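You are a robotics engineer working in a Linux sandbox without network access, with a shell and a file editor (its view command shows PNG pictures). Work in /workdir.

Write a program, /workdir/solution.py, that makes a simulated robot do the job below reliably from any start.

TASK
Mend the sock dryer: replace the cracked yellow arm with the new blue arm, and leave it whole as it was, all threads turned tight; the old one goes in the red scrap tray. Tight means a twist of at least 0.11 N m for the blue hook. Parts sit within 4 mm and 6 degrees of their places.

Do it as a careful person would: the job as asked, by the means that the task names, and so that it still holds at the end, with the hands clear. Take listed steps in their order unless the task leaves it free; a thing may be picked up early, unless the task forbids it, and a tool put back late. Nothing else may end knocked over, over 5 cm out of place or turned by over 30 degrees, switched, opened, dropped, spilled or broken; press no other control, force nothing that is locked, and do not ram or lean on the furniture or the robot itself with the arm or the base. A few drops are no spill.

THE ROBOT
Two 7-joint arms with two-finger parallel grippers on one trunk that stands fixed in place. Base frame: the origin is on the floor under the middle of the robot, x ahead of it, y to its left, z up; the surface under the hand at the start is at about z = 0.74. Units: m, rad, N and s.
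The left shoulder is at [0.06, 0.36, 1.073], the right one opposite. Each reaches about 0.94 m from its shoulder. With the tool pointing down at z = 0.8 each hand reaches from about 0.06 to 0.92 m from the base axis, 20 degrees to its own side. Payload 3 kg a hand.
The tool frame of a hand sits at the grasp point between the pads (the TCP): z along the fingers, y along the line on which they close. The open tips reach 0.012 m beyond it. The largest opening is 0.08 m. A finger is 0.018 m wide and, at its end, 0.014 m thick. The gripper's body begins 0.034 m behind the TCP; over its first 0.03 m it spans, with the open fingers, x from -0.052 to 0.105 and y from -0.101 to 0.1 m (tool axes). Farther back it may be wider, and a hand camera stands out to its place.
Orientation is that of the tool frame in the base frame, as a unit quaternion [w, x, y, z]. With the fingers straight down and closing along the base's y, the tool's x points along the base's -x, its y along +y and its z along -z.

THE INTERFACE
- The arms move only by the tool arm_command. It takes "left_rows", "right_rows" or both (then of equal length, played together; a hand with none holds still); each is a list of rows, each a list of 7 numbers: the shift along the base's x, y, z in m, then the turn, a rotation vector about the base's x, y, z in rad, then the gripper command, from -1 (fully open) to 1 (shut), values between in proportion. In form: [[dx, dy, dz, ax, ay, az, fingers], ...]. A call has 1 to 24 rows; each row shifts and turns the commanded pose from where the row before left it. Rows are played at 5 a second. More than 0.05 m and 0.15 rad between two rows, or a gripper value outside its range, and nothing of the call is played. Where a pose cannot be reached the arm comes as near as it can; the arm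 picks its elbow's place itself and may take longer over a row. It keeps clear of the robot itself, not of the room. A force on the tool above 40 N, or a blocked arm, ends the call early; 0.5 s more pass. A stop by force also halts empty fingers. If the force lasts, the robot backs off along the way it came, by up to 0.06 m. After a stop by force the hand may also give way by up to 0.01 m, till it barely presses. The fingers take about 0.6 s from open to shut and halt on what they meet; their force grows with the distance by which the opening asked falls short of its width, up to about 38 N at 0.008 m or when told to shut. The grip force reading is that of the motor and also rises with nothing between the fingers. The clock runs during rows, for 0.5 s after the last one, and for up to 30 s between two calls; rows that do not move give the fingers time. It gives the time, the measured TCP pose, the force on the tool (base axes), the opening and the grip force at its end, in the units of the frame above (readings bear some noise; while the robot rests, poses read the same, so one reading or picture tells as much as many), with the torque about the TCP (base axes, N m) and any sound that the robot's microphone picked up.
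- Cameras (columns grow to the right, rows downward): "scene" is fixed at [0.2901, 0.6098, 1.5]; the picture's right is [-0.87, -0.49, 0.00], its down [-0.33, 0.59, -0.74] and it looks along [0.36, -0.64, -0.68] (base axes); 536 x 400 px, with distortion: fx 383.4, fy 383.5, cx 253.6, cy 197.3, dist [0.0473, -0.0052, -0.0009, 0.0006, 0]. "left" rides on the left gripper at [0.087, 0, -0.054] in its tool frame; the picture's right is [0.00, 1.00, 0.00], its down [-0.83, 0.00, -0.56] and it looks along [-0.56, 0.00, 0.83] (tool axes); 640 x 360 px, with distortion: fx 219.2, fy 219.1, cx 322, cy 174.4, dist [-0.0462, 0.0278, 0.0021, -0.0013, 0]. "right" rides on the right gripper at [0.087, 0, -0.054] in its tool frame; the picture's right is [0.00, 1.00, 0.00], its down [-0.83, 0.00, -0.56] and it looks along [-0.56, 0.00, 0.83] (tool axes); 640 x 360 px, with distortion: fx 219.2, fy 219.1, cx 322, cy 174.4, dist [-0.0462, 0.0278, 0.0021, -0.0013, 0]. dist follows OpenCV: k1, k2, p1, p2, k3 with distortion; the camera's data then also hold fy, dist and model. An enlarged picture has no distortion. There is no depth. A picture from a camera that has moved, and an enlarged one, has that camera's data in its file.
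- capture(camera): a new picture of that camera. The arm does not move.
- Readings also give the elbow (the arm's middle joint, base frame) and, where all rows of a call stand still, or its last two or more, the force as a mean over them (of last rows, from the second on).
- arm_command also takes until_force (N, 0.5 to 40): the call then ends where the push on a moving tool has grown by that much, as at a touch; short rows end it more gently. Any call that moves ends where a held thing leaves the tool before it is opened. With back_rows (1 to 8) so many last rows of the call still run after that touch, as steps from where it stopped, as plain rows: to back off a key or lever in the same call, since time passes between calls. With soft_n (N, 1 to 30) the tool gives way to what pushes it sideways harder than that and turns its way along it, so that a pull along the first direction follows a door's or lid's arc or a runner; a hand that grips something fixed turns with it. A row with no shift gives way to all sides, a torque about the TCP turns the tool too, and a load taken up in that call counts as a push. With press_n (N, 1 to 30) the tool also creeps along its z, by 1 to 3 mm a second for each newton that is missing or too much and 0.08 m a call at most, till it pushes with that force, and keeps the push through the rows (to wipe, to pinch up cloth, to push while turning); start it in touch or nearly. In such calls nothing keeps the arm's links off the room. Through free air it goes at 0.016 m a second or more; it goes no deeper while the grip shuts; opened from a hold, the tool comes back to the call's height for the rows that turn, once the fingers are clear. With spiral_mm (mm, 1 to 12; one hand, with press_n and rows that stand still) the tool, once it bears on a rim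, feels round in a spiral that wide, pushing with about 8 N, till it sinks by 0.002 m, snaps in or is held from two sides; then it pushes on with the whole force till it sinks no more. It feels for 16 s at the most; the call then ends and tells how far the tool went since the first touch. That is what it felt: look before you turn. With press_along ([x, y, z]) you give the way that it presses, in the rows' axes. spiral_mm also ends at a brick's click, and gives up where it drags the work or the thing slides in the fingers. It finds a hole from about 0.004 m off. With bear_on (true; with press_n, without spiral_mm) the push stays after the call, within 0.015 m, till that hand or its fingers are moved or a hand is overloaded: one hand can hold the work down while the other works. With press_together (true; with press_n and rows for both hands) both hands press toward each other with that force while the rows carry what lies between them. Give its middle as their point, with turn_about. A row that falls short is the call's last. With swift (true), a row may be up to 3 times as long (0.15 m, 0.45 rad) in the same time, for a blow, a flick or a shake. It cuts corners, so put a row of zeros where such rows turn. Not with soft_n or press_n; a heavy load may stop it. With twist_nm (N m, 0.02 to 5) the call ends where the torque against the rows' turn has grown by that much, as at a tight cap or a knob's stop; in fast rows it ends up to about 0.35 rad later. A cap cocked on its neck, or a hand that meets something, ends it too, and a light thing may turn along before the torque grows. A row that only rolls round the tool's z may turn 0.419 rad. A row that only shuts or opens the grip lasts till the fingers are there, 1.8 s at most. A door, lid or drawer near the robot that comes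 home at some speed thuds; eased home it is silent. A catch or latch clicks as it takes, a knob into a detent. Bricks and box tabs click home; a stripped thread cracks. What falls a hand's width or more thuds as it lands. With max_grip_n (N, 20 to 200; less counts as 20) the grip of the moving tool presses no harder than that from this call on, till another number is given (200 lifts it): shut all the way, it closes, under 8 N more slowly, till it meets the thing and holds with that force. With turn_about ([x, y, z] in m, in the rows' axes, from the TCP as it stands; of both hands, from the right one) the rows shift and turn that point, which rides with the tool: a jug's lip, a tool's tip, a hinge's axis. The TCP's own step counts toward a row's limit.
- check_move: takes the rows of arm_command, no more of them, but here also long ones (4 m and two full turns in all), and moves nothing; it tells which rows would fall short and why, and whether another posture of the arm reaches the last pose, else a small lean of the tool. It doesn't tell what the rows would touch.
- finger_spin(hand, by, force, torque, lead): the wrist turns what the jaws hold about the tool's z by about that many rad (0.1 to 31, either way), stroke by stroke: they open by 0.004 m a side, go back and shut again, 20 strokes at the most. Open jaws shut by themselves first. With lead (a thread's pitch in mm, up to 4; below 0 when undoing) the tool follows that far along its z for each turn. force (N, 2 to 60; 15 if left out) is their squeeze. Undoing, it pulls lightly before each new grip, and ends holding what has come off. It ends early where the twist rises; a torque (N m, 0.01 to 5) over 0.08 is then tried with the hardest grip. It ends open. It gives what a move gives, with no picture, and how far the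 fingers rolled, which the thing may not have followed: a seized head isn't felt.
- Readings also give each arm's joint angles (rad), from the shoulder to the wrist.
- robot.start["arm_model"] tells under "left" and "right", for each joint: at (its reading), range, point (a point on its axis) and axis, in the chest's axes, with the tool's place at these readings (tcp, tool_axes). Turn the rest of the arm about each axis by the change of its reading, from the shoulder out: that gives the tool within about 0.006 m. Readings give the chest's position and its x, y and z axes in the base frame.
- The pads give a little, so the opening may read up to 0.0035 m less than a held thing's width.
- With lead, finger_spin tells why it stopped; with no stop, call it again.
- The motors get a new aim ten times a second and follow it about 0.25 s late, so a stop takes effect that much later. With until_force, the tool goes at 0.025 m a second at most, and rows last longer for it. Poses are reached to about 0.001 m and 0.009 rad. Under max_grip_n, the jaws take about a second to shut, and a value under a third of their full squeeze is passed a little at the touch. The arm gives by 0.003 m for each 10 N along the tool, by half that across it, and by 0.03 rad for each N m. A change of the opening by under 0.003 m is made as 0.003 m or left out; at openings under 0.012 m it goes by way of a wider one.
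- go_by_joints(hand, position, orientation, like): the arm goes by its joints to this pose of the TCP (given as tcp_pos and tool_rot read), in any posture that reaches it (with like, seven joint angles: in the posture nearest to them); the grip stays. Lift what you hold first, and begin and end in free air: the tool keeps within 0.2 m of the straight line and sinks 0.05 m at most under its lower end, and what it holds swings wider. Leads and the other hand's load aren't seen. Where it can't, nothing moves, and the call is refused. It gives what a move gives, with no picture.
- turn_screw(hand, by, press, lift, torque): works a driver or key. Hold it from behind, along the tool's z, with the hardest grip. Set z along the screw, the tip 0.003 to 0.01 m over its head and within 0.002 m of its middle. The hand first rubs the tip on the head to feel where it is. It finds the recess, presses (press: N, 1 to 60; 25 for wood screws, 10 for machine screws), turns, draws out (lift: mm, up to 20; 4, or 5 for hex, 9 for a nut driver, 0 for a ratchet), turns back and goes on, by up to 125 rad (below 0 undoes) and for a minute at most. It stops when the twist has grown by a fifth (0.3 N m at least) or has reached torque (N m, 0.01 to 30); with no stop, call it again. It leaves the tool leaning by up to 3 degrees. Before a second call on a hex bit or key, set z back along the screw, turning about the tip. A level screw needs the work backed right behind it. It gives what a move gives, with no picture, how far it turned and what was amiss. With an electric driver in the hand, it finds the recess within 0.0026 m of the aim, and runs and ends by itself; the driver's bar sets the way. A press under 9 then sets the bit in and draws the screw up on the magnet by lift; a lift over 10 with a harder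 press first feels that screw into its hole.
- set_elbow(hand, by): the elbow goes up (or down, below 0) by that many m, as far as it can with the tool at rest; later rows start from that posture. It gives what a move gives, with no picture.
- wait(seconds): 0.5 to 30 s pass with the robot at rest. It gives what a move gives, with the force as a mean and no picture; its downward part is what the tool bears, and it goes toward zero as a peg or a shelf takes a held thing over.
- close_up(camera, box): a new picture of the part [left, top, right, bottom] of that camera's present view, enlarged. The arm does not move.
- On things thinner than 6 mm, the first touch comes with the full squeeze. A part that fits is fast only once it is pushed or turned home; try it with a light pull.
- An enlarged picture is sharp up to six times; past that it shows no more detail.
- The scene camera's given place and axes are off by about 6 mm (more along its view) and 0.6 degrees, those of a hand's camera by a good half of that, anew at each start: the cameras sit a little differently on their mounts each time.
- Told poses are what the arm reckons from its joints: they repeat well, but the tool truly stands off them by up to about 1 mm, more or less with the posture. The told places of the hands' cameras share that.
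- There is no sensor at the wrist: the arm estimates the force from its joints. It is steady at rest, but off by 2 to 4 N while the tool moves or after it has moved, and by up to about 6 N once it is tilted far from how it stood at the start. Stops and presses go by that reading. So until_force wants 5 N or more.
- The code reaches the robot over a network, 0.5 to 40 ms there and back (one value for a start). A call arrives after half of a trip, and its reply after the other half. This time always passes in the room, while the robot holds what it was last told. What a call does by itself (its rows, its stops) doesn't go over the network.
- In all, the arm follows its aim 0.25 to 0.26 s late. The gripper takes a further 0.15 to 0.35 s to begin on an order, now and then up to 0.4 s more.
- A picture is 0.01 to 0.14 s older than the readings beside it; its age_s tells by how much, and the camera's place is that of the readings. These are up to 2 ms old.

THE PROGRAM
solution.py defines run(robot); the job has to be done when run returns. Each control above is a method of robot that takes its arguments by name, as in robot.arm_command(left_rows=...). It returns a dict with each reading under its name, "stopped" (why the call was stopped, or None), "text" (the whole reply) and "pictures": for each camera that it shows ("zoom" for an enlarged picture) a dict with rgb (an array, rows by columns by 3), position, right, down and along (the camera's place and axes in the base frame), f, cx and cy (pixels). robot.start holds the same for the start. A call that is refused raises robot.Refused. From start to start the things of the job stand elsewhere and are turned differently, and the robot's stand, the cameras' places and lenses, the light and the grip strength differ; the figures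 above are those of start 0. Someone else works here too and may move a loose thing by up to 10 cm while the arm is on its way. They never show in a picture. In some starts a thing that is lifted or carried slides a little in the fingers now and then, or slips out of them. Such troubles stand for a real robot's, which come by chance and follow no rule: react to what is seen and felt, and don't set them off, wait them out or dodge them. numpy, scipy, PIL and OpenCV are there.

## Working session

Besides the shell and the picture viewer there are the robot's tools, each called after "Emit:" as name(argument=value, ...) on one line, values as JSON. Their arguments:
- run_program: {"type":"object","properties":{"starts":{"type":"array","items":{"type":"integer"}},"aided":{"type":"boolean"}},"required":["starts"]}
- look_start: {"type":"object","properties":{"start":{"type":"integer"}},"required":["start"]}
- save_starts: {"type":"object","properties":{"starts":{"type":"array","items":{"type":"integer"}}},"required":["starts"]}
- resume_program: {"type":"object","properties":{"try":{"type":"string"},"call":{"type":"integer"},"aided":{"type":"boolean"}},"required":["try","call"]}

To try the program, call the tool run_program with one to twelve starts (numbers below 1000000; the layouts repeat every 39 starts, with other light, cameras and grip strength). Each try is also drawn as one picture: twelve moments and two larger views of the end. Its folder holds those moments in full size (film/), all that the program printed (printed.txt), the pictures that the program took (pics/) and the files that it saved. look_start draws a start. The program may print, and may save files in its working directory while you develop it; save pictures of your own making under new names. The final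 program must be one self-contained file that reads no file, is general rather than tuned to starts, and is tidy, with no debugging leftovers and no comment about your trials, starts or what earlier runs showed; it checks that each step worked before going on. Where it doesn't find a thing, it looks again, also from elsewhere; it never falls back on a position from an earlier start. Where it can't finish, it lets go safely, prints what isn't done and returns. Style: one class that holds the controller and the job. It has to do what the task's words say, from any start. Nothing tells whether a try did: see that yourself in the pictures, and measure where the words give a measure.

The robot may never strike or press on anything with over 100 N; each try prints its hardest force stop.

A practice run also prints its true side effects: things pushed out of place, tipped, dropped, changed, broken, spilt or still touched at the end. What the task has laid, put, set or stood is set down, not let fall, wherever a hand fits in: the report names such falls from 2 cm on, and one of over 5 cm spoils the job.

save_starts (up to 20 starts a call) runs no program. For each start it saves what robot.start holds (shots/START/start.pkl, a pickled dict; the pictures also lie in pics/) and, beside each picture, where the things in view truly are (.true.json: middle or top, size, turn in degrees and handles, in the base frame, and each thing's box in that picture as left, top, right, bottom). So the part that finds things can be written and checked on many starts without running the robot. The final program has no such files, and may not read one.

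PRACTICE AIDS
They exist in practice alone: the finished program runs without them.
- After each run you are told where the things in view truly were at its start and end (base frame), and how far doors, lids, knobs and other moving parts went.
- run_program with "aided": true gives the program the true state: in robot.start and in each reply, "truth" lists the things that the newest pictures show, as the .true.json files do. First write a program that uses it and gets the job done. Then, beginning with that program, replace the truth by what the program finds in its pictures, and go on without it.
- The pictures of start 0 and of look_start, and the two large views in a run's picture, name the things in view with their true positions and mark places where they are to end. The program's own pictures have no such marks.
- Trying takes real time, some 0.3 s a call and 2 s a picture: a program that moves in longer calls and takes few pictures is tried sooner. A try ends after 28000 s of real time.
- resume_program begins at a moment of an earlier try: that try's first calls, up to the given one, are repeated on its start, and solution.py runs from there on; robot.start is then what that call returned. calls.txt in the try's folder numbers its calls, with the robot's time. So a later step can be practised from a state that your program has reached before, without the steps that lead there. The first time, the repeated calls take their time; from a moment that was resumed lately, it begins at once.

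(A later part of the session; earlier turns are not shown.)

```bash
cd /workdir && sed -n 420,830p src/main.py
```

```text
        reply = self.robot.close_up(camera=hand, box=[int(v) for v in (*corner, *(corner + span))])
        return self.view(hand, reply["pictures"]["zoom"])

    def camera(self, view):
        return view["tool"] @ self.mount[view["hand"]]

    @staticmethod
    def pixels(view, points):
        """Picture coordinates of points given in the camera's frame."""
        return points[..., :2] / np.maximum(points[..., 2:], 0.01) * view["f"] + view["centre"]

    @staticmethod
    def mask(view, colour):
        """How much each pixel looks like the named colour, from 0 to 1."""
        if colour not in view["masks"]:
            logs = np.log(cv2.GaussianBlur(view["rgb"], (0, 0), 0.8) + 6)
            red, blue = logs[..., 0] - logs[..., 1], logs[..., 2] - logs[..., 1]
            dark = np.percentile(logs[::4, ::4, 1], 75) - logs[..., 1]
            tests = {"blue": [(blue - red, 0.2, 0.55)],
                     "yellow": [(blue, -0.38, -0.52), (red, 0.35, 0.25)],
                     "red": [(red, 0.55, 0.8)],
                     "brown": [(red, 0.08, 0.16), (red, 0.8, 0.6), (dark, 0.3, 0.55)],
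                     "grey": [(blue - red, -0.32, -0.18), (blue - red, 0.4, 0.2), (dark, 1.1, 0.8)],
                     "black": [(dark, 0.6, 1.1), (abs(blue - red), 0.6, 0.4)],
                     "table": [(np.hypot(red - 0.12, blue + 0.26), 0.08, 0.05), (dark, 1.0, 0.8)]}[colour]
            view["masks"][colour] = np.float32(np.prod(
                [np.clip((value - no) / (yes - no), 0, 1) for value, no, yes in tests], axis=0))
        return view["masks"][colour]

    def shadow(self, view, pieces):
        """The pixels covered by convex pieces given in the camera's frame."""
        image = np.zeros_like(view["seen"])
        for piece in pieces:
            if piece[:, 2].max() > 0.012:
                corners = np.clip(self.pixels(view, piece), -4000, 4000) * 8
                cv2.fillConvexPoly(image, cv2.convexHull(corners.round().astype(np.int32)), 1, shift=3)
        return image

    @staticmethod
    def fingers(opening, margin=0.0012):
        """The two pads and the two finger stems in the tool's frame."""
        pads, stems = [], []
        for side in (1, -1):
            def across(near, far):
                return side * (opening / 2 + near), side * (opening / 2 + far)
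            pads.append(box((-0.0092 - margin, 0.0088 + margin), across(0.0001, 0.0093 + 5 * margin),
                            (-0.0052 - margin, 0.0095 + margin)))
            stems.append(np.vstack([box((-0.0105, 0.0105), across(0.008, 0.018), (-0.012, -0.004)),
                                    box((-0.014, 0.014), across(0.014, 0.04), (-0.06, -0.034))]))
        return pads, stems

    def in_the_way(self, view, pieces=()):
        """The fingers and the given pieces of the room, in the camera's frame."""
        to_camera = inv(self.mount[view["hand"]])
        pads, stems = self.fingers(view["opening"])
        return ([apply(to_camera, piece) for piece in pads + stems]
                + [apply(to_camera @ inv(view["tool"]), piece) for piece in pieces])

    # ------------------------------------------------------------------ fitting models

    def outline(self, view, pose, pieces, hiders):
        """Points on a model's visible outline (in its own frame) and the outward directions there."""
        placed = [apply(pose, piece) for piece in pieces]
        points, normals = [np.zeros((0, 3))], [np.zeros((0, 2))]
        for piece, corners in zip(pieces, placed):
            if corners[:, 2].min() < 0.012:
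                continue
            flat = self.pixels(view, corners)
            a = cv2.convexHull(np.float32(flat), returnPoints=False).ravel()
            b = np.roll(a, -1)
            sides = flat[b] - flat[a]
            lengths = norm(sides, axis=1)
            ends = np.r_[0, np.cumsum(lengths)]
            along = np.arange(2.5, ends[-1], 5)
            i = np.searchsorted(ends, along) - 1
            t = (along - ends[i]) / lengths[i]
            t = t * corners[a[i], 2] / (t * corners[a[i], 2] + (1 - t) * corners[b[i], 2])
            points.append(piece[a[i]] + t[:, None] * (piece[b[i]] - piece[a[i]]))
            normals.append(sides[i, ::-1] * (1, -1) / lengths[i, None])
        points, normals = np.vstack(points), np.vstack(normals)
        flat = self.pixels(view, apply(pose, points))
        clear = view["seen"] & ~self.shadow(view, hiders)
        free = clear & ~self.shadow(view, placed)
        keep = (self.sample(clear, flat - 2 * normals) > 0) & (self.sample(free, flat + 3 * normals) > 0)
        return points[keep], normals[keep]

    @staticmethod
    def sample(image, pixels):
        """The image's values at the nearest pixels; 0 outside it."""
        column, row = np.moveaxis(pixels.round().astype(int), -1, 0)
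        rows, columns = image.shape
        inside = (column >= 0) & (column < columns) & (row >= 0) & (row < rows)
        return image[row.clip(0, rows - 1), column.clip(0, columns - 1)] * inside

    def edges(self, view, colour, pixels, normals, reach):
        """Along each normal: how far off the colour ends, and whether it does within reach."""
        half = int(np.ceil(reach.max())) + 6
        steps = np.arange(-half, half + 1)
        grid = [np.float32(pixels[:, k:k + 1] + normals[:, k:k + 1] * steps) for k in (0, 1)]
        member, rgb = (cv2.remap(image, *grid, cv2.INTER_LINEAR, borderMode=cv2.BORDER_REPLICATE)
                       for image in (self.mask(view, colour), view["rgb"]))
        drop = cv2.filter2D(member, -1, np.float32([[1, 1, 1, 0, 0, 0, -1, -1, -1]]) / 3,
                            borderType=cv2.BORDER_REPLICATE)
        slope = norm(np.gradient(rgb, axis=1), axis=2)
        off = np.abs(steps) / reach[:, None]
        score = np.maximum(drop, 0) * np.sqrt(slope) * (1 - off ** 2 / 2) * (off <= 1)
        row = np.arange(len(pixels))
        best = score.argmax(1).clip(3, 2 * half - 3)
        found = (drop[row, best] > 0.35) & (score[row, best] > 0)
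        best += slope[row[:, None], best[:, None] + (-1, 0, 1)].argmax(1) - 1
        a, b, c = (slope[row, best + k] for k in (-1, 0, 1))
        return steps[best] + np.clip((a - c) / (2 * np.minimum(a - 2 * b + c, -1e-3)), -1, 1), found

    def fit(self, models, poses, doubt, reach=0.008):
        """Find the parameters that lay the models' outlines on the edges in their pictures.

        models: (view, pieces, colour, hiders) each; poses(parameters): each model's pose in its
        camera's frame; doubt: how far from zero each parameter may plausibly be.
        Returns the parameters and, for each model, the share of its outline that was matched.
        """
        doubt = np.array(doubt, float)
        x = np.zeros(len(doubt))
        for reach in np.r_[np.geomspace(reach, 0.0012, 5), 0.0012]:
            matches = []
            for (view, pieces, colour, hiders), pose in zip(models, poses(x * doubt)):
                points, normals = self.outline(view, pose, pieces, hiders)
                placed = apply(pose, points)
                flat, scale = self.pixels(view, placed), view["f"] / placed[:, 2]
                offset, found = np.zeros(0), np.zeros(0, bool)
                if len(points):
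                    offset, found = self.edges(view, colour, flat, normals, np.maximum(reach * scale, 2.5))
                matches.append((points[found], normals[found], (flat + normals * offset[:, None])[found],
                                scale[found], len(points)))

            def misfit(x):
                return np.concatenate([((self.pixels(model[0], apply(pose, match[0])) - match[2]) * match[1]).sum(1)
                                       for model, pose, match in zip(models, poses(x * doubt), matches)])

            scale = np.concatenate([match[3] for match in matches])
            noise = np.hypot(0.35, 0.0001 * scale)
            errors = misfit(x)
            slopes = np.stack([(misfit(x + 1e-3 * unit) - errors) / 1e-3 for unit in np.eye(len(x))], 1)
            step = np.zeros(len(x))
            for round_ in range(8):
                width = np.maximum(0.5 * reach * scale * 0.7 ** round_, 1.5 * noise)
                weight = 0.2 / (noise * (1 + ((errors + slopes @ step) / width) ** 2)) ** 2
                step = -np.linalg.solve(slopes.T @ (slopes * weight[:, None]) + np.eye(len(x)),
                                        slopes.T @ (weight * errors) + x)
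            x = x + step
        hits = np.split(np.abs(misfit(x)) < 3.5 * noise, np.cumsum([len(match[0]) for match in matches])[:-1])
        return x * doubt, np.array([hit.sum() / max(match[4], 15) for hit, match in zip(hits, matches)])

    def refine(self, views, pieces, colour, pose, doubt, axes=None, hiders=(), reach=0.008):
        """Fit one model's pose; doubt is its shift and turn along the given axes."""
        axes = pose if axes is None else axes

        def moved(x):
            return axes @ frame(x[:3], x[3:]) @ inv(axes) @ pose

        to_cameras = [inv(self.camera(view)) for view in views]
        x, shares = self.fit([(view, pieces, colour, self.in_the_way(view, hiders)) for view in views],
                             lambda x: [to_camera @ moved(x) for to_camera in to_cameras], doubt, reach)
        return moved(x), shares.mean()

    def from_above(self, view, image, height, corner, cells, cell):
        """An image redrawn as a map of the level plane at the given height."""
        xs, ys = np.meshgrid(corner[0] + cell * np.arange(cells), corner[1] + cell * np.arange(cells))
        points = apply(inv(self.camera(view)), np.dstack([xs, ys, np.full(xs.shape, height)]))
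        flat = np.float32(self.pixels(view, points))
        return cv2.remap(np.float32(image), flat[..., 0], flat[..., 1], cv2.INTER_LINEAR) * (points[..., 2] > 0.02)

    def match(self, view, image, pieces, poses, middle, radius):
        """Slide each level pose of a model over the table; (score, pose) for each, the best first."""
        cell = 0.002 if radius < 0.3 else 0.003
        eye = self.camera(view)[:3, 3]
        centre = middle_of(pieces)
        half = int(norm(np.vstack(pieces) - centre, axis=1).max() * 1.5 / cell) + 8
        cells = 2 * (half + int(radius / cell)) + 1
        corner = middle[:2] - cell * (cells // 2)
        maps, found = {}, []
        for pose in poses:
            pose = frame(np.r_[middle[:2] - apply(pose, centre)[:2], 0]) @ pose
            height = round(apply(pose, centre)[2], 3)
            if height not in maps:
                maps[height] = np.float32(self.from_above(view, image, height, corner, cells, cell))
            shape = np.zeros((2 * half + 1,) * 2, np.uint8)
            for piece in pieces:
                rays = apply(pose, piece) - eye
                flat = (eye[:2] + rays[:, :2] * (height - eye[2]) / rays[:, 2:] - middle[:2]) / cell + half
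                cv2.fillConvexPoly(shape, cv2.convexHull((flat * 8).round().astype(np.int32)), 1, shift=3)
            rim = cv2.dilate(shape, np.ones((11, 11), np.uint8)) - cv2.dilate(shape, np.ones((3, 3), np.uint8))
            template = np.float32(shape / max(shape.sum(), 1) - rim / max(rim.sum(), 1))
            _, score, _, at = cv2.minMaxLoc(cv2.matchTemplate(maps[height], template, cv2.TM_CCORR))
            found.append((score, frame(np.r_[cell * (np.array(at) + half - cells // 2), 0]) @ pose))
        return sorted(found, key=lambda item: -item[0])

    # ------------------------------------------------------------------ what stands where

    def slot(self, number=0, sag=0.0):
        """Pose of the arm in one of the six slots, in the dryer's frame."""
        return (frame(turn=(0, 0, number * np.pi / 3)) @ frame((0.03, 0, 0), (0, sag, 0))
                @ frame((self.SLOT_START - 0.03, 0, 0)))

    def sound_arms(self, pieces, sag=ARM_SAG):
        """These pieces of each of the five sound arms, in the dryer's frame."""
        return [apply(self.slot(number, sag), piece) for number in range(1, 6) for piece in pieces]

    def solids(self, hand, but=()):
        """Convex pieces of all that is known to stand on the table, save the things named."""
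        pieces = [apply(self.dryer[hand], piece)
                  for piece in [self.HUB, self.STUD] + self.sound_arms([self.BAR] + self.PEGS)]
        if self.rack is not None:
            pieces += [apply(self.rack, piece) for piece in self.RACK]
        for name, pose in self.pose.items():
            if name not in but:
                pieces += [apply(pose, piece) for piece in self.THINGS[name][1] + self.THINGS[name][2]]
        return pieces

    def lookalikes(self, hand, name):
        """Pieces near which a thing's outline cannot be told from the rest."""
        colour = self.THINGS[name][0]
        own = {"blue": self.sound_arms([self.BAR]), "grey": [self.HUB - (0, 0, 0.004)] + self.sound_arms(self.PEGS)}
        pieces = [apply(self.dryer[hand], piece) for piece in own.get(colour, [])]
        for other, pose in self.everything().items():
            if other != name and (self.THINGS[other][0] == colour or self.holder(other)):
                pieces += [apply(pose, piece) for piece in self.THINGS[other][1]]
        return pieces

    @staticmethod
    def is_match(name, share):
        """Whether enough of a thing's outline was matched; yellow stands out least from the table."""
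        return share > (0.45 if name == "old arm" else 0.55)

    def spot(self, view, name, rests, middle, radius, pieces=None):
        """Search a picture for a thing in any of the given resting poses; (pose, share matched)."""
        colour = self.THINGS[name][0]
        pieces = pieces or self.THINGS[name][1]
        others = self.lookalikes(view["hand"], name)
        taken = cv2.dilate(self.shadow(view, self.in_the_way(view, others)), np.ones((5, 5), np.uint8))
        image = self.mask(view, colour) * (view["seen"] & ~taken)
        period = {"lid": 0.1, "tray": np.pi}.get(name, 2 * np.pi)
        poses = [frame((0, 0, self.table), (0, 0, yaw)) @ rest
                 for rest in rests for yaw in np.arange(0, period, np.pi / 24)]
        centre = middle_of(pieces)
        found = self.match(view, image, pieces, poses, middle, radius)
        if found[0][0] < 0.15:
            return None, 0.0
        found = self.match(view, image, pieces, poses, apply(found[0][1], centre), 0.04)
        fits = [self.refine([view], pieces, colour, pose, (0.01, 0.01, 0.001, 0.01, 0.01, 0.15),
                            frame(apply(pose, centre)), others) for _, pose in found[:3]]
        return max(fits, key=lambda item: item[1])

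    def find_dryer(self, view):
        """The dryer's pose from its star of arms, or None."""
        spokes = [apply(self.slot(number), box((0.03, 0.157), (-0.005, 0.005), (-0.01, 0))) for number in range(6)]
        eye = self.camera(view)
        ahead = eye[:3, 3] + eye[:3, 2] * (self.table - eye[2, 3]) / eye[2, 2]
        poses = [frame((0, 0, self.table + self.HUB_HEIGHT), (0, 0, yaw)) for yaw in np.radians(range(0, 60, 4))]
        blue, yellow = self.mask(view, "blue") * view["seen"], self.mask(view, "yellow") * view["seen"]
        score, pose = self.match(view, np.maximum(blue, yellow), spokes, poses, ahead, 0.55)[0]
        if score < 0.25:
            return None
        pose = self.match(view, np.maximum(blue, yellow), spokes, poses, pose[:3, 3], 0.03)[0][1]
        odd = [(yellow - blue)[self.shadow(view, [apply(inv(eye) @ pose, spoke)]) > 0] for spoke in spokes]
        odd = [values.mean() if values.size else -1 for values in odd]
        return pose @ frame(turn=(0, 0, np.argmax(odd) * np.pi / 3)) if max(odd) > 0.15 else None

    def find_spare(self, view):
        """The pose of the new arm on its rack, or None; the rack's block marks the tenon's end."""
        pose, share = self.spot(view, "new arm", [frame((0, 0, self.RACK_HEIGHT))],
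                                self.dryer[view["hand"]][:3, 3], 0.6, [self.BAR])
        if share < 0.5:
            return None
        poses = [pose, pose @ frame((0.157, 0, 0), (0, 0, np.pi))]
        brown = [self.mask(view, "brown")[self.shadow(view, [apply(inv(self.camera(view)) @ pose, self.RACK[0])]) > 0]
                 for pose in poses]
        brown = [values.mean() if values.size else 0 for values in brown]
        return poses[np.argmax(brown)] if max(brown) > 0.35 and np.ptp(brown) > 0.15 else None

    def note_parts(self, dryer):
        self.pose.update({"old arm": dryer @ self.slot(0, self.ARM_SAG), "lid": dryer,
                          "hook": raised(dryer, self.LID_HEIGHT)})

    def note(self, view):
        """Add what a wide picture shows to the rough layout."""
        if not self.dryer:
            pose = self.find_dryer(view)
            if pose is None:
                return
            self.dryer = dict.fromkeys(self.SIDE, pose)
            self.map_corner = pose[:2, 3] - self.CELL * (self.CELLS // 2)
            self.note_parts(pose)
        if self.rack is None:
            self.rack = self.find_spare(view)
            if self.rack is not None:
                self.pose["new arm"] = self.rack
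        if "tray" not in self.pose:
            pose, share = self.spot(view, "tray", [np.eye(4)], self.dryer[view["hand"]][:3, 3], 0.6)
            if share > 0.5:
                self.pose["tray"] = pose

    def survey(self):
        """Find dryer, new arm and tray, looking from further places for as long as one is missing."""
        for hand in ("right", "left"):
            self.note(self.view(hand, self.robot.start["pictures"][hand]))
        for ahead, aside in ((0.5, 0.1), (0.5, 0.3), (0.62, 0.2), (0.35, 0.2)):
            for hand in self.SIDE:
                if self.rack is not None and "tray" in self.pose:
                    return
                self.work_with(hand)
                self.travel(hand, self.pointing_down((ahead, self.SIDE[hand] * aside, self.table + 0.38), 0))
                self.note(self.look(hand))
        if self.rack is None or "tray" not in self.pose:
            raise RuntimeError("dryer, new arm and tray were not all found")

    def viewpoint(self, hand, place, height, back=0.1, swing=0.0):
        """A tool pose, height above the table, from which the camera looks at the place."""
        yaw = self.azimuth(hand, place) + swing
        toward = np.array([np.cos(yaw), np.sin(yaw), 0])
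        at = np.r_[place[:2], self.table + height] - back * toward
        away = at - self.shoulder[hand]
        away[2] = 0
        at -= away * max(0.0, 1 - (self.REACH - 0.02) / norm(away))
        return self.pointing_down(at, yaw)

    def calibrate(self, hand):
        """Measure how the hand's camera really sits, from its fingers and three views of the dryer."""
        self.work_with(hand)
        for height in (0.25, 0.3, 0.22):
            hub = self.dryer[hand][:3, 3]
            wide, close, mounts = [], [], []
            for swing, back, width in ((-0.8, 0.11, 0.08), (0.0, -0.03, 0.055), (0.8, 0.11, 0.035)):
                self.travel(hand, self.viewpoint(hand, hub, height, back, swing * self.SIDE[hand]))
                self.set_opening(hand, width)
                picture = self.robot.capture(camera=hand)["pictures"][hand]
                mounts.append(inv(self.tool(hand)) @ self.told_camera(picture))
                wide.append(picture)
                span = box((-0.012, 0.012), (-width / 2 - 0.016, width / 2 + 0.016), (-0.008, 0.012))
                close.append(self.look(hand, apply(self.tool(hand), span)))
            self.told_mount[hand] = frame(np.mean(mounts, axis=0)[:3, 3],
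                                          Rotation.from_matrix(np.array(mounts)[:, :3, :3]).mean().as_matrix())
            wide = [dict(self.view(hand, picture), opening=view["opening"]) for picture, view in zip(wide, close)]
            if self.solve_mount(hand, wide, close):
                self.note_parts(self.dryer[hand])
                for view in wide + [self.view(hand, self.robot.start["pictures"][hand])]:
                    self.note_table(view)
                return
        raise RuntimeError(f"the {hand} camera could not be calibrated")

    def solve_mount(self, hand, wide, close):
        to_camera = inv(self.told_mount[hand])
        shifts = np.mgrid[-9:10:1.5, -9:10:1.5, -15:16:3].reshape(3, -1).T / 1000
        score = 0
        for view in close:
            pads, stems = self.fingers(view["opening"], 0)
            points, normals = self.outline(view, to_camera, pads, [apply(to_camera, stem) for stem in stems])
            flat = self.pixels(view, apply(to_camera, points) + shifts[:, None])
            black, step = self.mask(view, "black"), 0.012 * view["f"] * normals
            score += (self.sample(black, flat - step) - self.sample(black, flat + step)).mean(1)
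        mount = self.mount[hand] = self.told_mount[hand] @ frame(-shifts[np.argmax(score)])
        bars = self.sound_arms([self.BAR])
        middle = [apply(self.dryer[hand], lathe([(0.045, -0.04), (0.045, 0.01), (0.03, 0.105)], 16))]
        dryer, _ = self.refine(wide, bars, "blue", self.dryer[hand], (0.02, 0.02, 0.003, 1e-4, 1e-4, 0.06),
                               hiders=middle, reach=0.015)
        models = [(view, self.fingers(view["opening"], 0)[0], "black",
                   [apply(inv(mount), stem) for stem in self.fingers(view["opening"])[1]]) for view in close]
        models += [(view, bars, "blue", self.in_the_way(view, middle)) for view in wide]

        def solution(x):
            return mount @ frame(x[:3], x[3:6]), dryer @ frame(x[6:9], (0, 0, x[9]))

        def poses(x):
            camera, star = solution(x)
            return [inv(camera)] * len(close) + [inv(view["tool"] @ camera) @ star for view in wide]

        x, shares = self.fit(models, poses, [0.003] * 3 + [0.008] * 3 + [0.005] * 3 + [0.02], 0.004)
        if shares.min() < 0.5:
            return False
        self.mount[hand], self.dryer[hand] = solution(x)
        self.table = self.dryer[hand][2, 3] - self.HUB_HEIGHT
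        return True

    def measure_dryer(self, hand):
        """The dryer's pose as seen from where the hand now is; the arm's own errors then cancel."""
        dryer = self.dryer[hand]
        view = self.look(hand, apply(dryer, lathe([(0.075, 0)], 8)))
        hiders = [apply(dryer, self.STUD)] + [
            apply(pose, piece) for name, pose in self.everything().items() for piece in self.pieces(name)]
        pose, share = self.refine([view], self.sound_arms([self.BAR]), "blue", dryer,
                                  (0.002, 0.002, 1e-5, 1e-5, 1e-5, 0.005), hiders=hiders, reach=0.003)
        return pose if share > 0.5 else dryer

    def pieces(self, name):
        return self.THINGS[name][1] + self.THINGS[name][2]

    def everything(self):
        """The poses of all loose things, those in the hands included."""
        return dict(self.pose, **{name: self.tool(hand) @ in_hand for hand, (name, in_hand) in self.held.items()})

    def centred(self, name, pose):
        """Level axes in the middle of a thing that has this pose."""
        return frame(apply(pose, middle_of(self.THINGS[name][1])))

    def examine(self, hand, name, pose, doubt, axes=None, reach=0.008):
        """Refine a thing's pose in an enlarged picture; (pose, share of its outline matched)."""
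        colour, pieces, _ = self.THINGS[name]
        view = self.look(hand, apply(pose, np.vstack(pieces)))
        axes = self.centred(name, pose) if axes is None else axes
        return self.refine([view], pieces, colour, pose, doubt, axes, self.lookalikes(hand, name), reach)

    def glance(self, hand, name, pose):
```

```bash
cd /workdir && sed -n 830,1200p src/main.py
```

```text
    def glance(self, hand, name, pose):
        """Look for a thing that rests as at this pose, there or not far off; (pose, share matched)."""
        colour, pieces, _ = self.THINGS[name]
        view, axes = self.look(hand), self.centred(name, pose)
        there, share = self.refine([view], pieces, colour, pose, (0.008, 0.008, 0.001, 0.01, 0.01, 0.03), axes,
                                   self.lookalikes(hand, name), 0.014)
        rest = frame((0, 0, pose[2, 3] - self.table), pose[:3, :3])
        elsewhere, better = self.spot(view, name, [rest], axes[:3, 3], 0.15)
        bias = 0.02 if name == "hook" else 0.25
        if name == "lid" and elsewhere is not None:
            elsewhere[:3, :3] = pose[:3, :3]
        return (elsewhere, better) if better > share + bias else (there, share)

    def carve(self, views, name, middle):
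        """Clouds of points round the middle that the views agree to be of a thing's colour, the largest first."""
        hand, step = views[0]["hand"], 0.004
        cells = np.mgrid[-70:71, -70:71, :50].transpose(1, 2, 3, 0)
        points = step * cells + np.r_[middle[:2], self.table + step / 2]
        votes, possible = 0, True
        for view in views:
            hidden, alike = (cv2.dilate(self.shadow(view, self.in_the_way(view, pieces)), np.ones((3, 3), np.uint8))
                             for pieces in (self.solids(hand, [name]), self.lookalikes(hand, name)))
            coloured = self.mask(view, self.THINGS[name][0]) > 0.3
            flat = self.pixels(view, apply(inv(self.camera(view)), points))
            votes += self.sample(view["seen"] & ~alike & coloured, flat)
            possible &= self.sample(view["seen"] & ~hidden & ~coloured, flat) == 0
        solid = possible & (votes >= 2)
        labels = ndimage.label(ndimage.binary_dilation(solid, iterations=3))[0] * solid
        sizes = np.bincount(labels[solid], minlength=1)
        return [points[labels == label] for label in np.argsort(-sizes)[:4] if sizes[label] > 25]

    def drape(self, name, cloud):
        """A few poses, however turned, in which a thing's model covers a cloud of points."""
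        chance = np.random.default_rng(0)
        model, cloud = (chance.permutation(points)[:300] for points in (filling(self.THINGS[name][1]), cloud))
        in_model, in_cloud = cKDTree(model), cKDTree(cloud)
        turns = Rotation.from_quat(chance.normal(size=(4000, 4))).as_matrix()
        origins = cloud.mean(0) - turns @ model.mean(0) + chance.normal(size=(4000, 3)) * 0.2 * cloud.std(0)
        gaps = in_model.query((cloud[:60] - origins[:, None]) @ turns)[0].mean(1)
        found = []
        for trial in np.argsort(gaps)[:50]:
            pose = frame(origins[trial], turns[trial])
            for _ in range(20):
                gaps, near = in_model.query(apply(inv(pose), cloud))
                overhangs, far = in_cloud.query(apply(pose, model))
                close = overhangs < 0.012
                a, b = np.vstack([model[near], model[close]]), np.vstack([cloud, cloud[far[close]]])
                turn = Rotation.align_vectors(b - b.mean(0), a - a.mean(0))[0].as_matrix()
                pose = frame(b.mean(0), turn) @ frame(-a.mean(0))
            found.append((gaps.mean() + 0.5 * np.minimum(overhangs, 0.012).mean(), pose))
        poses = []
        for _, pose in sorted(found, key=lambda item: item[0]):
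            if name == "lid":
                pose = pose @ frame(turn=(0, 0, -heading(pose)))
            if all(norm(rotvec(pose @ inv(other))) > 0.3 for other in poses):
                poses.append(pose)
        return poses[:6]

    def recognise(self, views, name, middle):
        """The pose of a thing that may lie in any way, from several views; (pose, share matched)."""
        colour, pieces, _ = self.THINGS[name]
        others, corners = self.lookalikes(views[0]["hand"], name), np.vstack(self.pieces(name))
        rolls = {"lid": (0, np.pi), "hook": (0, 1.73, -1.73)}.get(name, (np.pi / 2, -np.pi / 2))
        rests = [raised(rest, -apply(rest, corners)[:, 2].min())
                 for rest in (frame(turn=(roll, 0, 0)) for roll in rolls)]
        guesses = [self.spot(view, name, [rest], middle, 0.3)[0] for view in views for rest in rests]
        guesses += [pose for cloud in self.carve(views, name, middle) for pose in self.drape(name, cloud)]
        found = [(0.0, None, 0.0)]
        for pose in guesses:
            if pose is not None:
                pose, share = self.refine(views, pieces, colour, pose, [0.005] * 3 + [0.15] * 3,
                                          self.centred(name, pose), others)
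                height = apply(pose, corners)[:, 2].min() - self.table
                if height > -0.008:
                    found.append((share - 0.1 * (height > 0.008), pose, share))
        return max(found, key=lambda item: item[0])[1:]

    def hunt(self, hand, name, middle):
        """Take three views of a place and search them for a fallen thing; (pose, share matched)."""
        self.work_with(hand)
        self.set_opening(hand, 0.08)
        views = []
        for swing, back in ((-0.9, 0.13), (0.0, -0.02), (0.9, 0.13)):
            self.travel(hand, self.viewpoint(hand, middle, 0.27, back, swing))
            views.append(self.look(hand))
        return self.recognise(views, name, middle)

    def sightings(self, hand, name):
        """Ever wider searches for a thing, each of which gives (pose, share matched)."""
        last = self.pose[name]
        middle, hub = self.centred(name, last)[:3, 3], self.dryer[hand][:3, 3]
        if name not in self.lost or self.on_stud(hand, last):
            for height, back, swing in ((0.25, 0.05, 0), (0.3, 0.1, 0.7), (0.3, 0.1, -0.7)):
                self.work_with(hand)
                self.travel(hand, self.viewpoint(hand, middle, height, back, swing))
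                yield self.glance(hand, name, last)
        yield self.hunt(hand, name, middle)
        if name == "lid" and norm(middle[:2] - hub[:2]) < 0.02:
            yield self.glance(hand, name, self.dryer[hand])
        for shift in ((-0.1, 0), (-0.1, -0.3), (-0.1, 0.3), (0.1, -0.15), (0.1, 0.15)):
            place = frame(hub + np.r_[shift, 0])
            yield self.hunt(self.nearest_hand(place), name, place[:3, 3])

    def locate(self, hand, name):
        """Find a thing anew, starting where it was last known to be."""
        for pose, share in self.sightings(hand, name):
            if self.is_match(name, share):
                self.pose[name] = pose
                self.lost.discard(name)
                return
        raise LookupError(f"the {name} was not found")

    def nearest_hand(self, *poses):
        return min(self.SIDE, key=lambda hand: max(self.stretch(hand, pose) for pose in poses))

    # ------------------------------------------------------------------ room on the table

    def cells(self, points):
        """Map coordinates of points."""
        return (points[..., :2] - self.map_corner) / self.CELL

    def relief(self, hand, but=()):
        """A map of the heights of all that stands on the table, save the things named."""
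        tops = np.full(self.bare.shape, self.table, np.float32)
        for piece in sorted(self.solids(hand, but), key=lambda piece: piece[:, 2].max()):
            corners = cv2.convexHull(self.cells(piece).round().astype(np.int32))
            cv2.fillConvexPoly(tops, corners, float(piece[:, 2].max()))
        return tops

    def gripper(self, opening):
        """Points that fill the gripper and its fingers, in the tool's frame."""
        finger = np.vstack([lattice((-0.009, 0.009), (0, 0.014), (-0.01, 0.011), step=0.007),
                            lattice((-0.012, 0.012), (0.008, 0.03), (-0.03, -0.015))]) + (0, opening / 2, 0)
        return np.vstack([self.BODY, finger, finger * (1, -1, 1)])

    def fits(self, tool, opening, relief):
        """Whether the gripper is clear of the table and all on it at this pose."""
        points = apply(tool, self.gripper(opening))
        return (points[:, 2] > self.sample(relief, self.cells(points))).all()

    def note_table(self, view):
        """Add what a wide picture shows to the map of bare table; returns the cells that it shows not to be bare."""
        held = [apply(pose, piece) for name, pose in self.everything().items() if self.holder(name)
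                for piece in self.pieces(name)]
        hidden = cv2.dilate(self.shadow(view, self.in_the_way(view, held)), np.ones((9, 9), np.uint8))
        bare, seen = (self.from_above(view, image, self.table, self.map_corner, self.CELLS, self.CELL) > 0.5
                      for image in (self.mask(view, "table"), view["seen"] & ~hidden))
        bare = cv2.medianBlur(np.uint8(bare), 3) > 0
        self.bare += np.where(bare, 3, -1) * seen
        return seen & ~bare

    def clearance(self, free):
        """How far the free cells of a map extend round each cell."""
        return cv2.distanceTransform(np.pad(np.uint8(free), 1), cv2.DIST_L2, 5)[1:-1, 1:-1] * self.CELL

    def free_place(self, hand, user):
        """Level axes on the table where this hand can put its thing down and the user can get at it."""
        name, in_hand = self.held[hand]
        rest = self.rest(name, in_hand)
        size = norm(apply(rest, np.vstack(self.pieces(name)))[:, :2], axis=1).max()
        places = self.map_corner + self.CELL * np.dstack(np.mgrid[:self.CELLS, :self.CELLS][::-1])
        hub = self.dryer[hand][:3, 3]
        stretches = np.array([norm(places - self.shoulder[either][:2], axis=2) for either in (hand, user)])
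        handy = (stretches.min(0) > 0.35) & (stretches.max(0) < self.REACH - 0.04)
        for back, swing in ((0.3, 0.0), (0.2, 0.6), (0.2, -0.6)):
            relief = self.relief(hand)
            room, gap = self.clearance(self.bare > 0), self.clearance(relief < self.table + 0.002)
            score = (np.minimum(room, size + 0.08) + np.minimum(gap, size + 0.11)
                     - 0.1 * norm(places - hub[:2], axis=2) - np.maximum(stretches.max(0) - self.REACH + 0.12, 0))
            usable = handy & (room > max(0.8 * size, 0.055)) & (gap > max(size, 0.06))
            for place in places[usable][np.argsort(-score[usable])][:1500:15]:
                choices = [frame(np.r_[place, self.table], (0, 0, yaw)) for yaw in np.arange(12) * np.pi / 6]
                choice = self.best_place(hand, name, in_hand, choices, cv2.dilate(relief, np.ones((7, 7))))
                if choice is not None:
                    return choice
            self.travel(hand, self.viewpoint(hand, hub, 0.33, back, swing))
            self.note_table(self.look(hand))
        raise RuntimeError("there is no free place on the table")

    def rest(self, name, in_hand):
        """The pose, about the middle of its place, in which a thing that is held like this is set down."""
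        pieces = self.pieces(name)
        if abs(in_hand[2, 1]) > 0.65 and name != "lid":
            lying = frame(turn=(-np.sign(in_hand[2, 1]) * np.pi / 2, 0, 0))
            corners = apply(lying, np.vstack(pieces))
            return frame(np.r_[-middle_of([corners])[:2], -corners[:, 2].min()]) @ lying
        if name.endswith("arm"):
            return frame((0.02, 0.045, 0), (0, -0.41, 0)) @ frame((-0.079, 0, 0.07))
        return np.eye(4)

    def best_place(self, hand, name, in_hand, places, relief):
        """Of these places, the one where the hand can set the thing down with its wrist least turned; or None."""
        tool = self.rest(name, in_hand) @ inv(in_hand)
        width = self.width[hand] if hand in self.held else 0.012
        for place in sorted(places, key=lambda place: abs(self.roll(hand, place @ tool))):
            if self.fits(raised(place @ tool, 0.008), width + 0.014, relief) and self.can_reach(hand, place @ tool):
                return place
        return None

    def tray_place(self, hand, in_hand):
        """Level axes on the tray's floor where the hand can put the old arm down, or None."""
        floor = raised(self.pose["tray"], self.TRAY_FLOOR)
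        places = [frame(floor[:3, 3], (0, 0, heading(floor) + turn)) for turn in (0, np.pi)]
        return self.best_place(hand, "old arm", in_hand, places, self.relief(hand, ["old arm"]))

    # ------------------------------------------------------------------ grips

    def top_grips(self, name):
        """Grips from above on an upright part: (the tool's pose in the part's frame, width), the best first."""
        if name == "hook":
            return [(frame((x, 0, 0.075), (0, 0, turn)) @ self.DOWN, 0.008)
                    for x in (-0.011, 0.011) for turn in (0, np.pi)]
        if name == "lid":
            return [(frame((0, 0, 0.0195), (0, 0, turn)) @ self.DOWN, 0.032) for turn in np.arange(16) * np.pi / 8]
        return [(frame((x, 0, -0.007), (0, 0, np.pi)) @ self.DOWN, 0.01)
                for x in ((0.077, 0.114) if name == "new arm" else (0.114, 0.077))]

    def other_grips(self, name):
        """Grips for a part that has fallen: leaning ones, and those across its flat side; the best first."""
        if name == "lid":
            return [(tool @ frame(turn=(0, lean, 0)) @ frame((0, 0, -0.003)), width)
                    for lean in (-0.3, 0.3, -0.6) for tool, width in self.top_grips(name)]
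        if name == "hook":
            sites = [((0, 0.009), 0, 0.03), ((0, 0.0593), 0, 0.05), ((0, 0.0593), np.pi / 4, 0.05)]
            sites += [((0.021 * np.cos(a), 0.0593 + 0.021 * np.sin(a)), a, 0.008) for a in np.arange(5) * np.pi / 4]
        else:
            sites = [((0.0795, -0.055), 0, 0.009), ((0.144, -0.055), 0, 0.009), ((0.006, -0.027), 0, 0.012),
                     ((0.045, -0.006), np.pi / 2, 0.012), ((0.11, -0.006), np.pi / 2, 0.012)]
        grips = []
        for lean in (0, -0.3, 0.3, -0.6):
            for back in (0.0, 0.004, 0.007):
                for (x, z), slant, width in sites:
                    for across in (1, -1):
                        for along in (1, -1):
                            closing, way = along * np.array([np.cos(slant), 0, np.sin(slant)]), np.array([0, across, 0])
                            tool = frame((x, 0, z), np.c_[np.cross(closing, way), closing, way])
                            grips.append((withdrawn(tool @ frame(turn=(0, lean, 0)), back), width))
        return grips

    def second_grips(self, name, tool, width):
        """The grips from above that leave room for another hand, which holds the part with this grip."""
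        first = cKDTree(apply(tool, self.gripper(width + 0.014)))
        return [grip for grip in self.top_grips(name)
                if first.query(apply(grip[0], self.gripper(grip[1] + self.PLAY)))[0].min() > 0.01]

    def choose_grip(self, name, aim):
        """A hand and a grip for a part as it lies.

        aim(hand, in_hand) is the tool's pose at the part's destination, or None if it cannot be brought there
        like that. Failing such a grip, one is chosen that allows a hand-over, and failing that any.
        """
        pose = self.pose[name]
        choices = []
        for hand in self.SIDE:
            relief = self.relief(hand, [name])
            for order, grips in enumerate((self.top_grips(name), self.other_grips(name))):
                for number, (offset, width) in enumerate(grips):
                    tool, rank = pose @ offset, number if order or name.endswith("arm") else 0
                    if tilt(tool @ self.DOWN) < 0.9 and all(
                            self.fits(withdrawn(tool, by), width + self.PLAY, relief) for by in (0, 0.055)):
                        cost = self.stretch(hand, tool) + 0.03 * abs(self.roll(hand, tool))
                        choices.append(((order, rank // (1 + 31 * order), cost), hand, (offset, width)))
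        choices.sort(key=lambda choice: choice[0])
        tests = (lambda hand, grip: aim(hand, inv(grip[0])) is not None,
                 lambda hand, grip: name != "old arm" and self.second_grips(name, *grip),
                 lambda hand, grip: True)
        for test in tests:
            for _, hand, grip in choices:
                if self.can_reach(hand, pose @ grip[0], withdrawn(pose @ grip[0], 0.055)) and test(hand, grip):
                    return hand, grip
        raise RuntimeError(f"neither hand can get at the {name}")

    # ------------------------------------------------------------------ handling parts

    def pick_up(self, hand, name, grip):
        """Close the hand on a thing, after a last look at it from close by."""
        offset, width = grip
        pose = self.everything()[name]
        self.set_opening(hand, width + self.PLAY)
        self.travel(hand, withdrawn(pose @ offset, 0.055))
        if name == "lid" and self.on_stud(hand, pose):
            pose = frame(self.dryer[hand][:3, 3], pose[:3, :3])
        else:
            turn = 1e-4 if name == "lid" else 0.08
            pose, share = self.examine(hand, name, pose, (0.004, 0.004, 0.0007, 0.005, 0.005, turn))
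            if not self.is_match(name, share):
                raise RuntimeError(f"the {name} is not where it was")
        self.settle(hand, withdrawn(pose @ offset, 0.03))
        if self.feel(hand, pose @ offset) > 0.004 or not self.close_on(hand, name, pose, grip):
            self.move(hand, withdrawn(self.tool(hand), 0.055), 0.02)
            raise RuntimeError(f"the fingers missed the {name}")

    def close_on(self, hand, name, pose, grip):
        """Shut the fingers, which centre the thing between them; False if they do not hold it."""
        offset, width = grip
        self.set_opening(hand, 0)
        if abs(self.opening(hand) - (width - 0.001)) > 0.004:
            self.set_opening(hand, width + self.PLAY)
            return False
        miss = inv(self.tool(hand)) @ pose @ offset
        self.held[hand] = (name, frame(miss[:3, 3] * (1, 0, 1), rotvec(miss) * (0, 1, 0)) @ inv(offset))
        self.width[hand] = self.opening(hand)
        self.pose.pop(name, None)
        return True

    def draw_out(self, hand, height):
        """Lift the held thing straight off whatever it sits in or lies on."""
        if self.feel(hand, raised(self.tool(hand), height), 15) > 0.005:
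            name = self.held[hand][0]
            self.let_go(hand)
            raise RuntimeError(f"the {name} does not come free")

    def measure_grip(self, hand):
        """See how the held thing sits between the fingers, in which it may have slid."""
        name, in_hand = self.held[hand]
        tool = self.tool(hand)
        for slack in (1, 3):
            doubt = (0.003 * slack, 0.0005, 0.004 * slack, 0.005, 0.05 * slack, 0.005)
            pose, share = self.examine(hand, name, tool @ in_hand, doubt, tool, 0.008 * slack)
            if self.is_match(name, share):
                self.held[hand] = (name, inv(tool) @ pose)
                return

    def holding(self, hand, pose):
        """The tool pose that puts the held thing at this pose."""
        return pose @ inv(self.held[hand][1])

    def let_go(self, hand):
        """Open the hand and take it back along its fingers."""
        self.check_grip(hand)
        self.forget(hand)
        self.set_opening(hand, self.width[hand] + 0.016)
        self.move(hand, withdrawn(self.tool(hand), 0.05), 0.02)

    def hover(self, hand, place):
        """Bring the held thing over the place where it is to be set down."""
        self.travel(hand, self.above(hand, self.holding(hand, place @ self.rest(*self.held[hand])), 0.21))

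    def put_down(self, hand, place):
        """Lower the held thing until it bears at this place, and leave it there."""
        self.measure_grip(hand)
        name, in_hand = self.held[hand]
        rest = self.rest(name, in_hand)
        self.travel(hand, self.holding(hand, raised(place @ rest, 0.035)))
        if not 0.001 < self.feel(hand, self.holding(hand, raised(place @ rest, -0.008)), 5) < 0.022:
            raise RuntimeError(f"the {name} does not bear where it should")
        if name.endswith("arm") and tilt(rest) < 1:
            self.tip_over(hand, place)
            self.pose[name] = (place @ frame((0, 0.055, 0.005), (np.pi / 2, 0, 0))
                               @ frame((0, -rest[1, 3], 0)) @ rest)
        else:
            self.let_go(hand)

    def tip_over(self, hand, place):
        """Let an arm that stands on its tenon and inner peg down onto its side, leaning on a finger."""
        self.forget(hand)
        self.set_opening(hand, 0.028)
        x, y, radius = (inv(place) @ self.tool(hand))[:3, 3]
        yaw = heading(inv(place) @ self.tool(hand) @ self.DOWN)
        path = [place @ frame((x, y + 0.009 - (radius + 0.008) * np.sin(angle), max(radius * np.cos(angle), 0.015)),
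                              (0, -0.41 * max(0.0, 1 - angle / 0.8), 0)) @ frame(turn=(0, 0, yaw)) @ self.DOWN
                for angle in np.radians(np.arange(4, 91, 4))]
        self.follow(hand, path + [path[-1] @ frame((0, 0.001 * k, 0)) for k in range(1, 4)], until_force=12)
        self.move(hand, self.above(hand, self.tool(hand), 0.1), 0.015)

    def put_aside(self, hand, user):
        """Put the held thing on a free part of the table, within the user's reach."""
        for _ in range(4):
            place = self.free_place(hand, user)
            self.hover(hand, place)
            column, row = self.cells(place[:3, 3]).round().astype(int)
```

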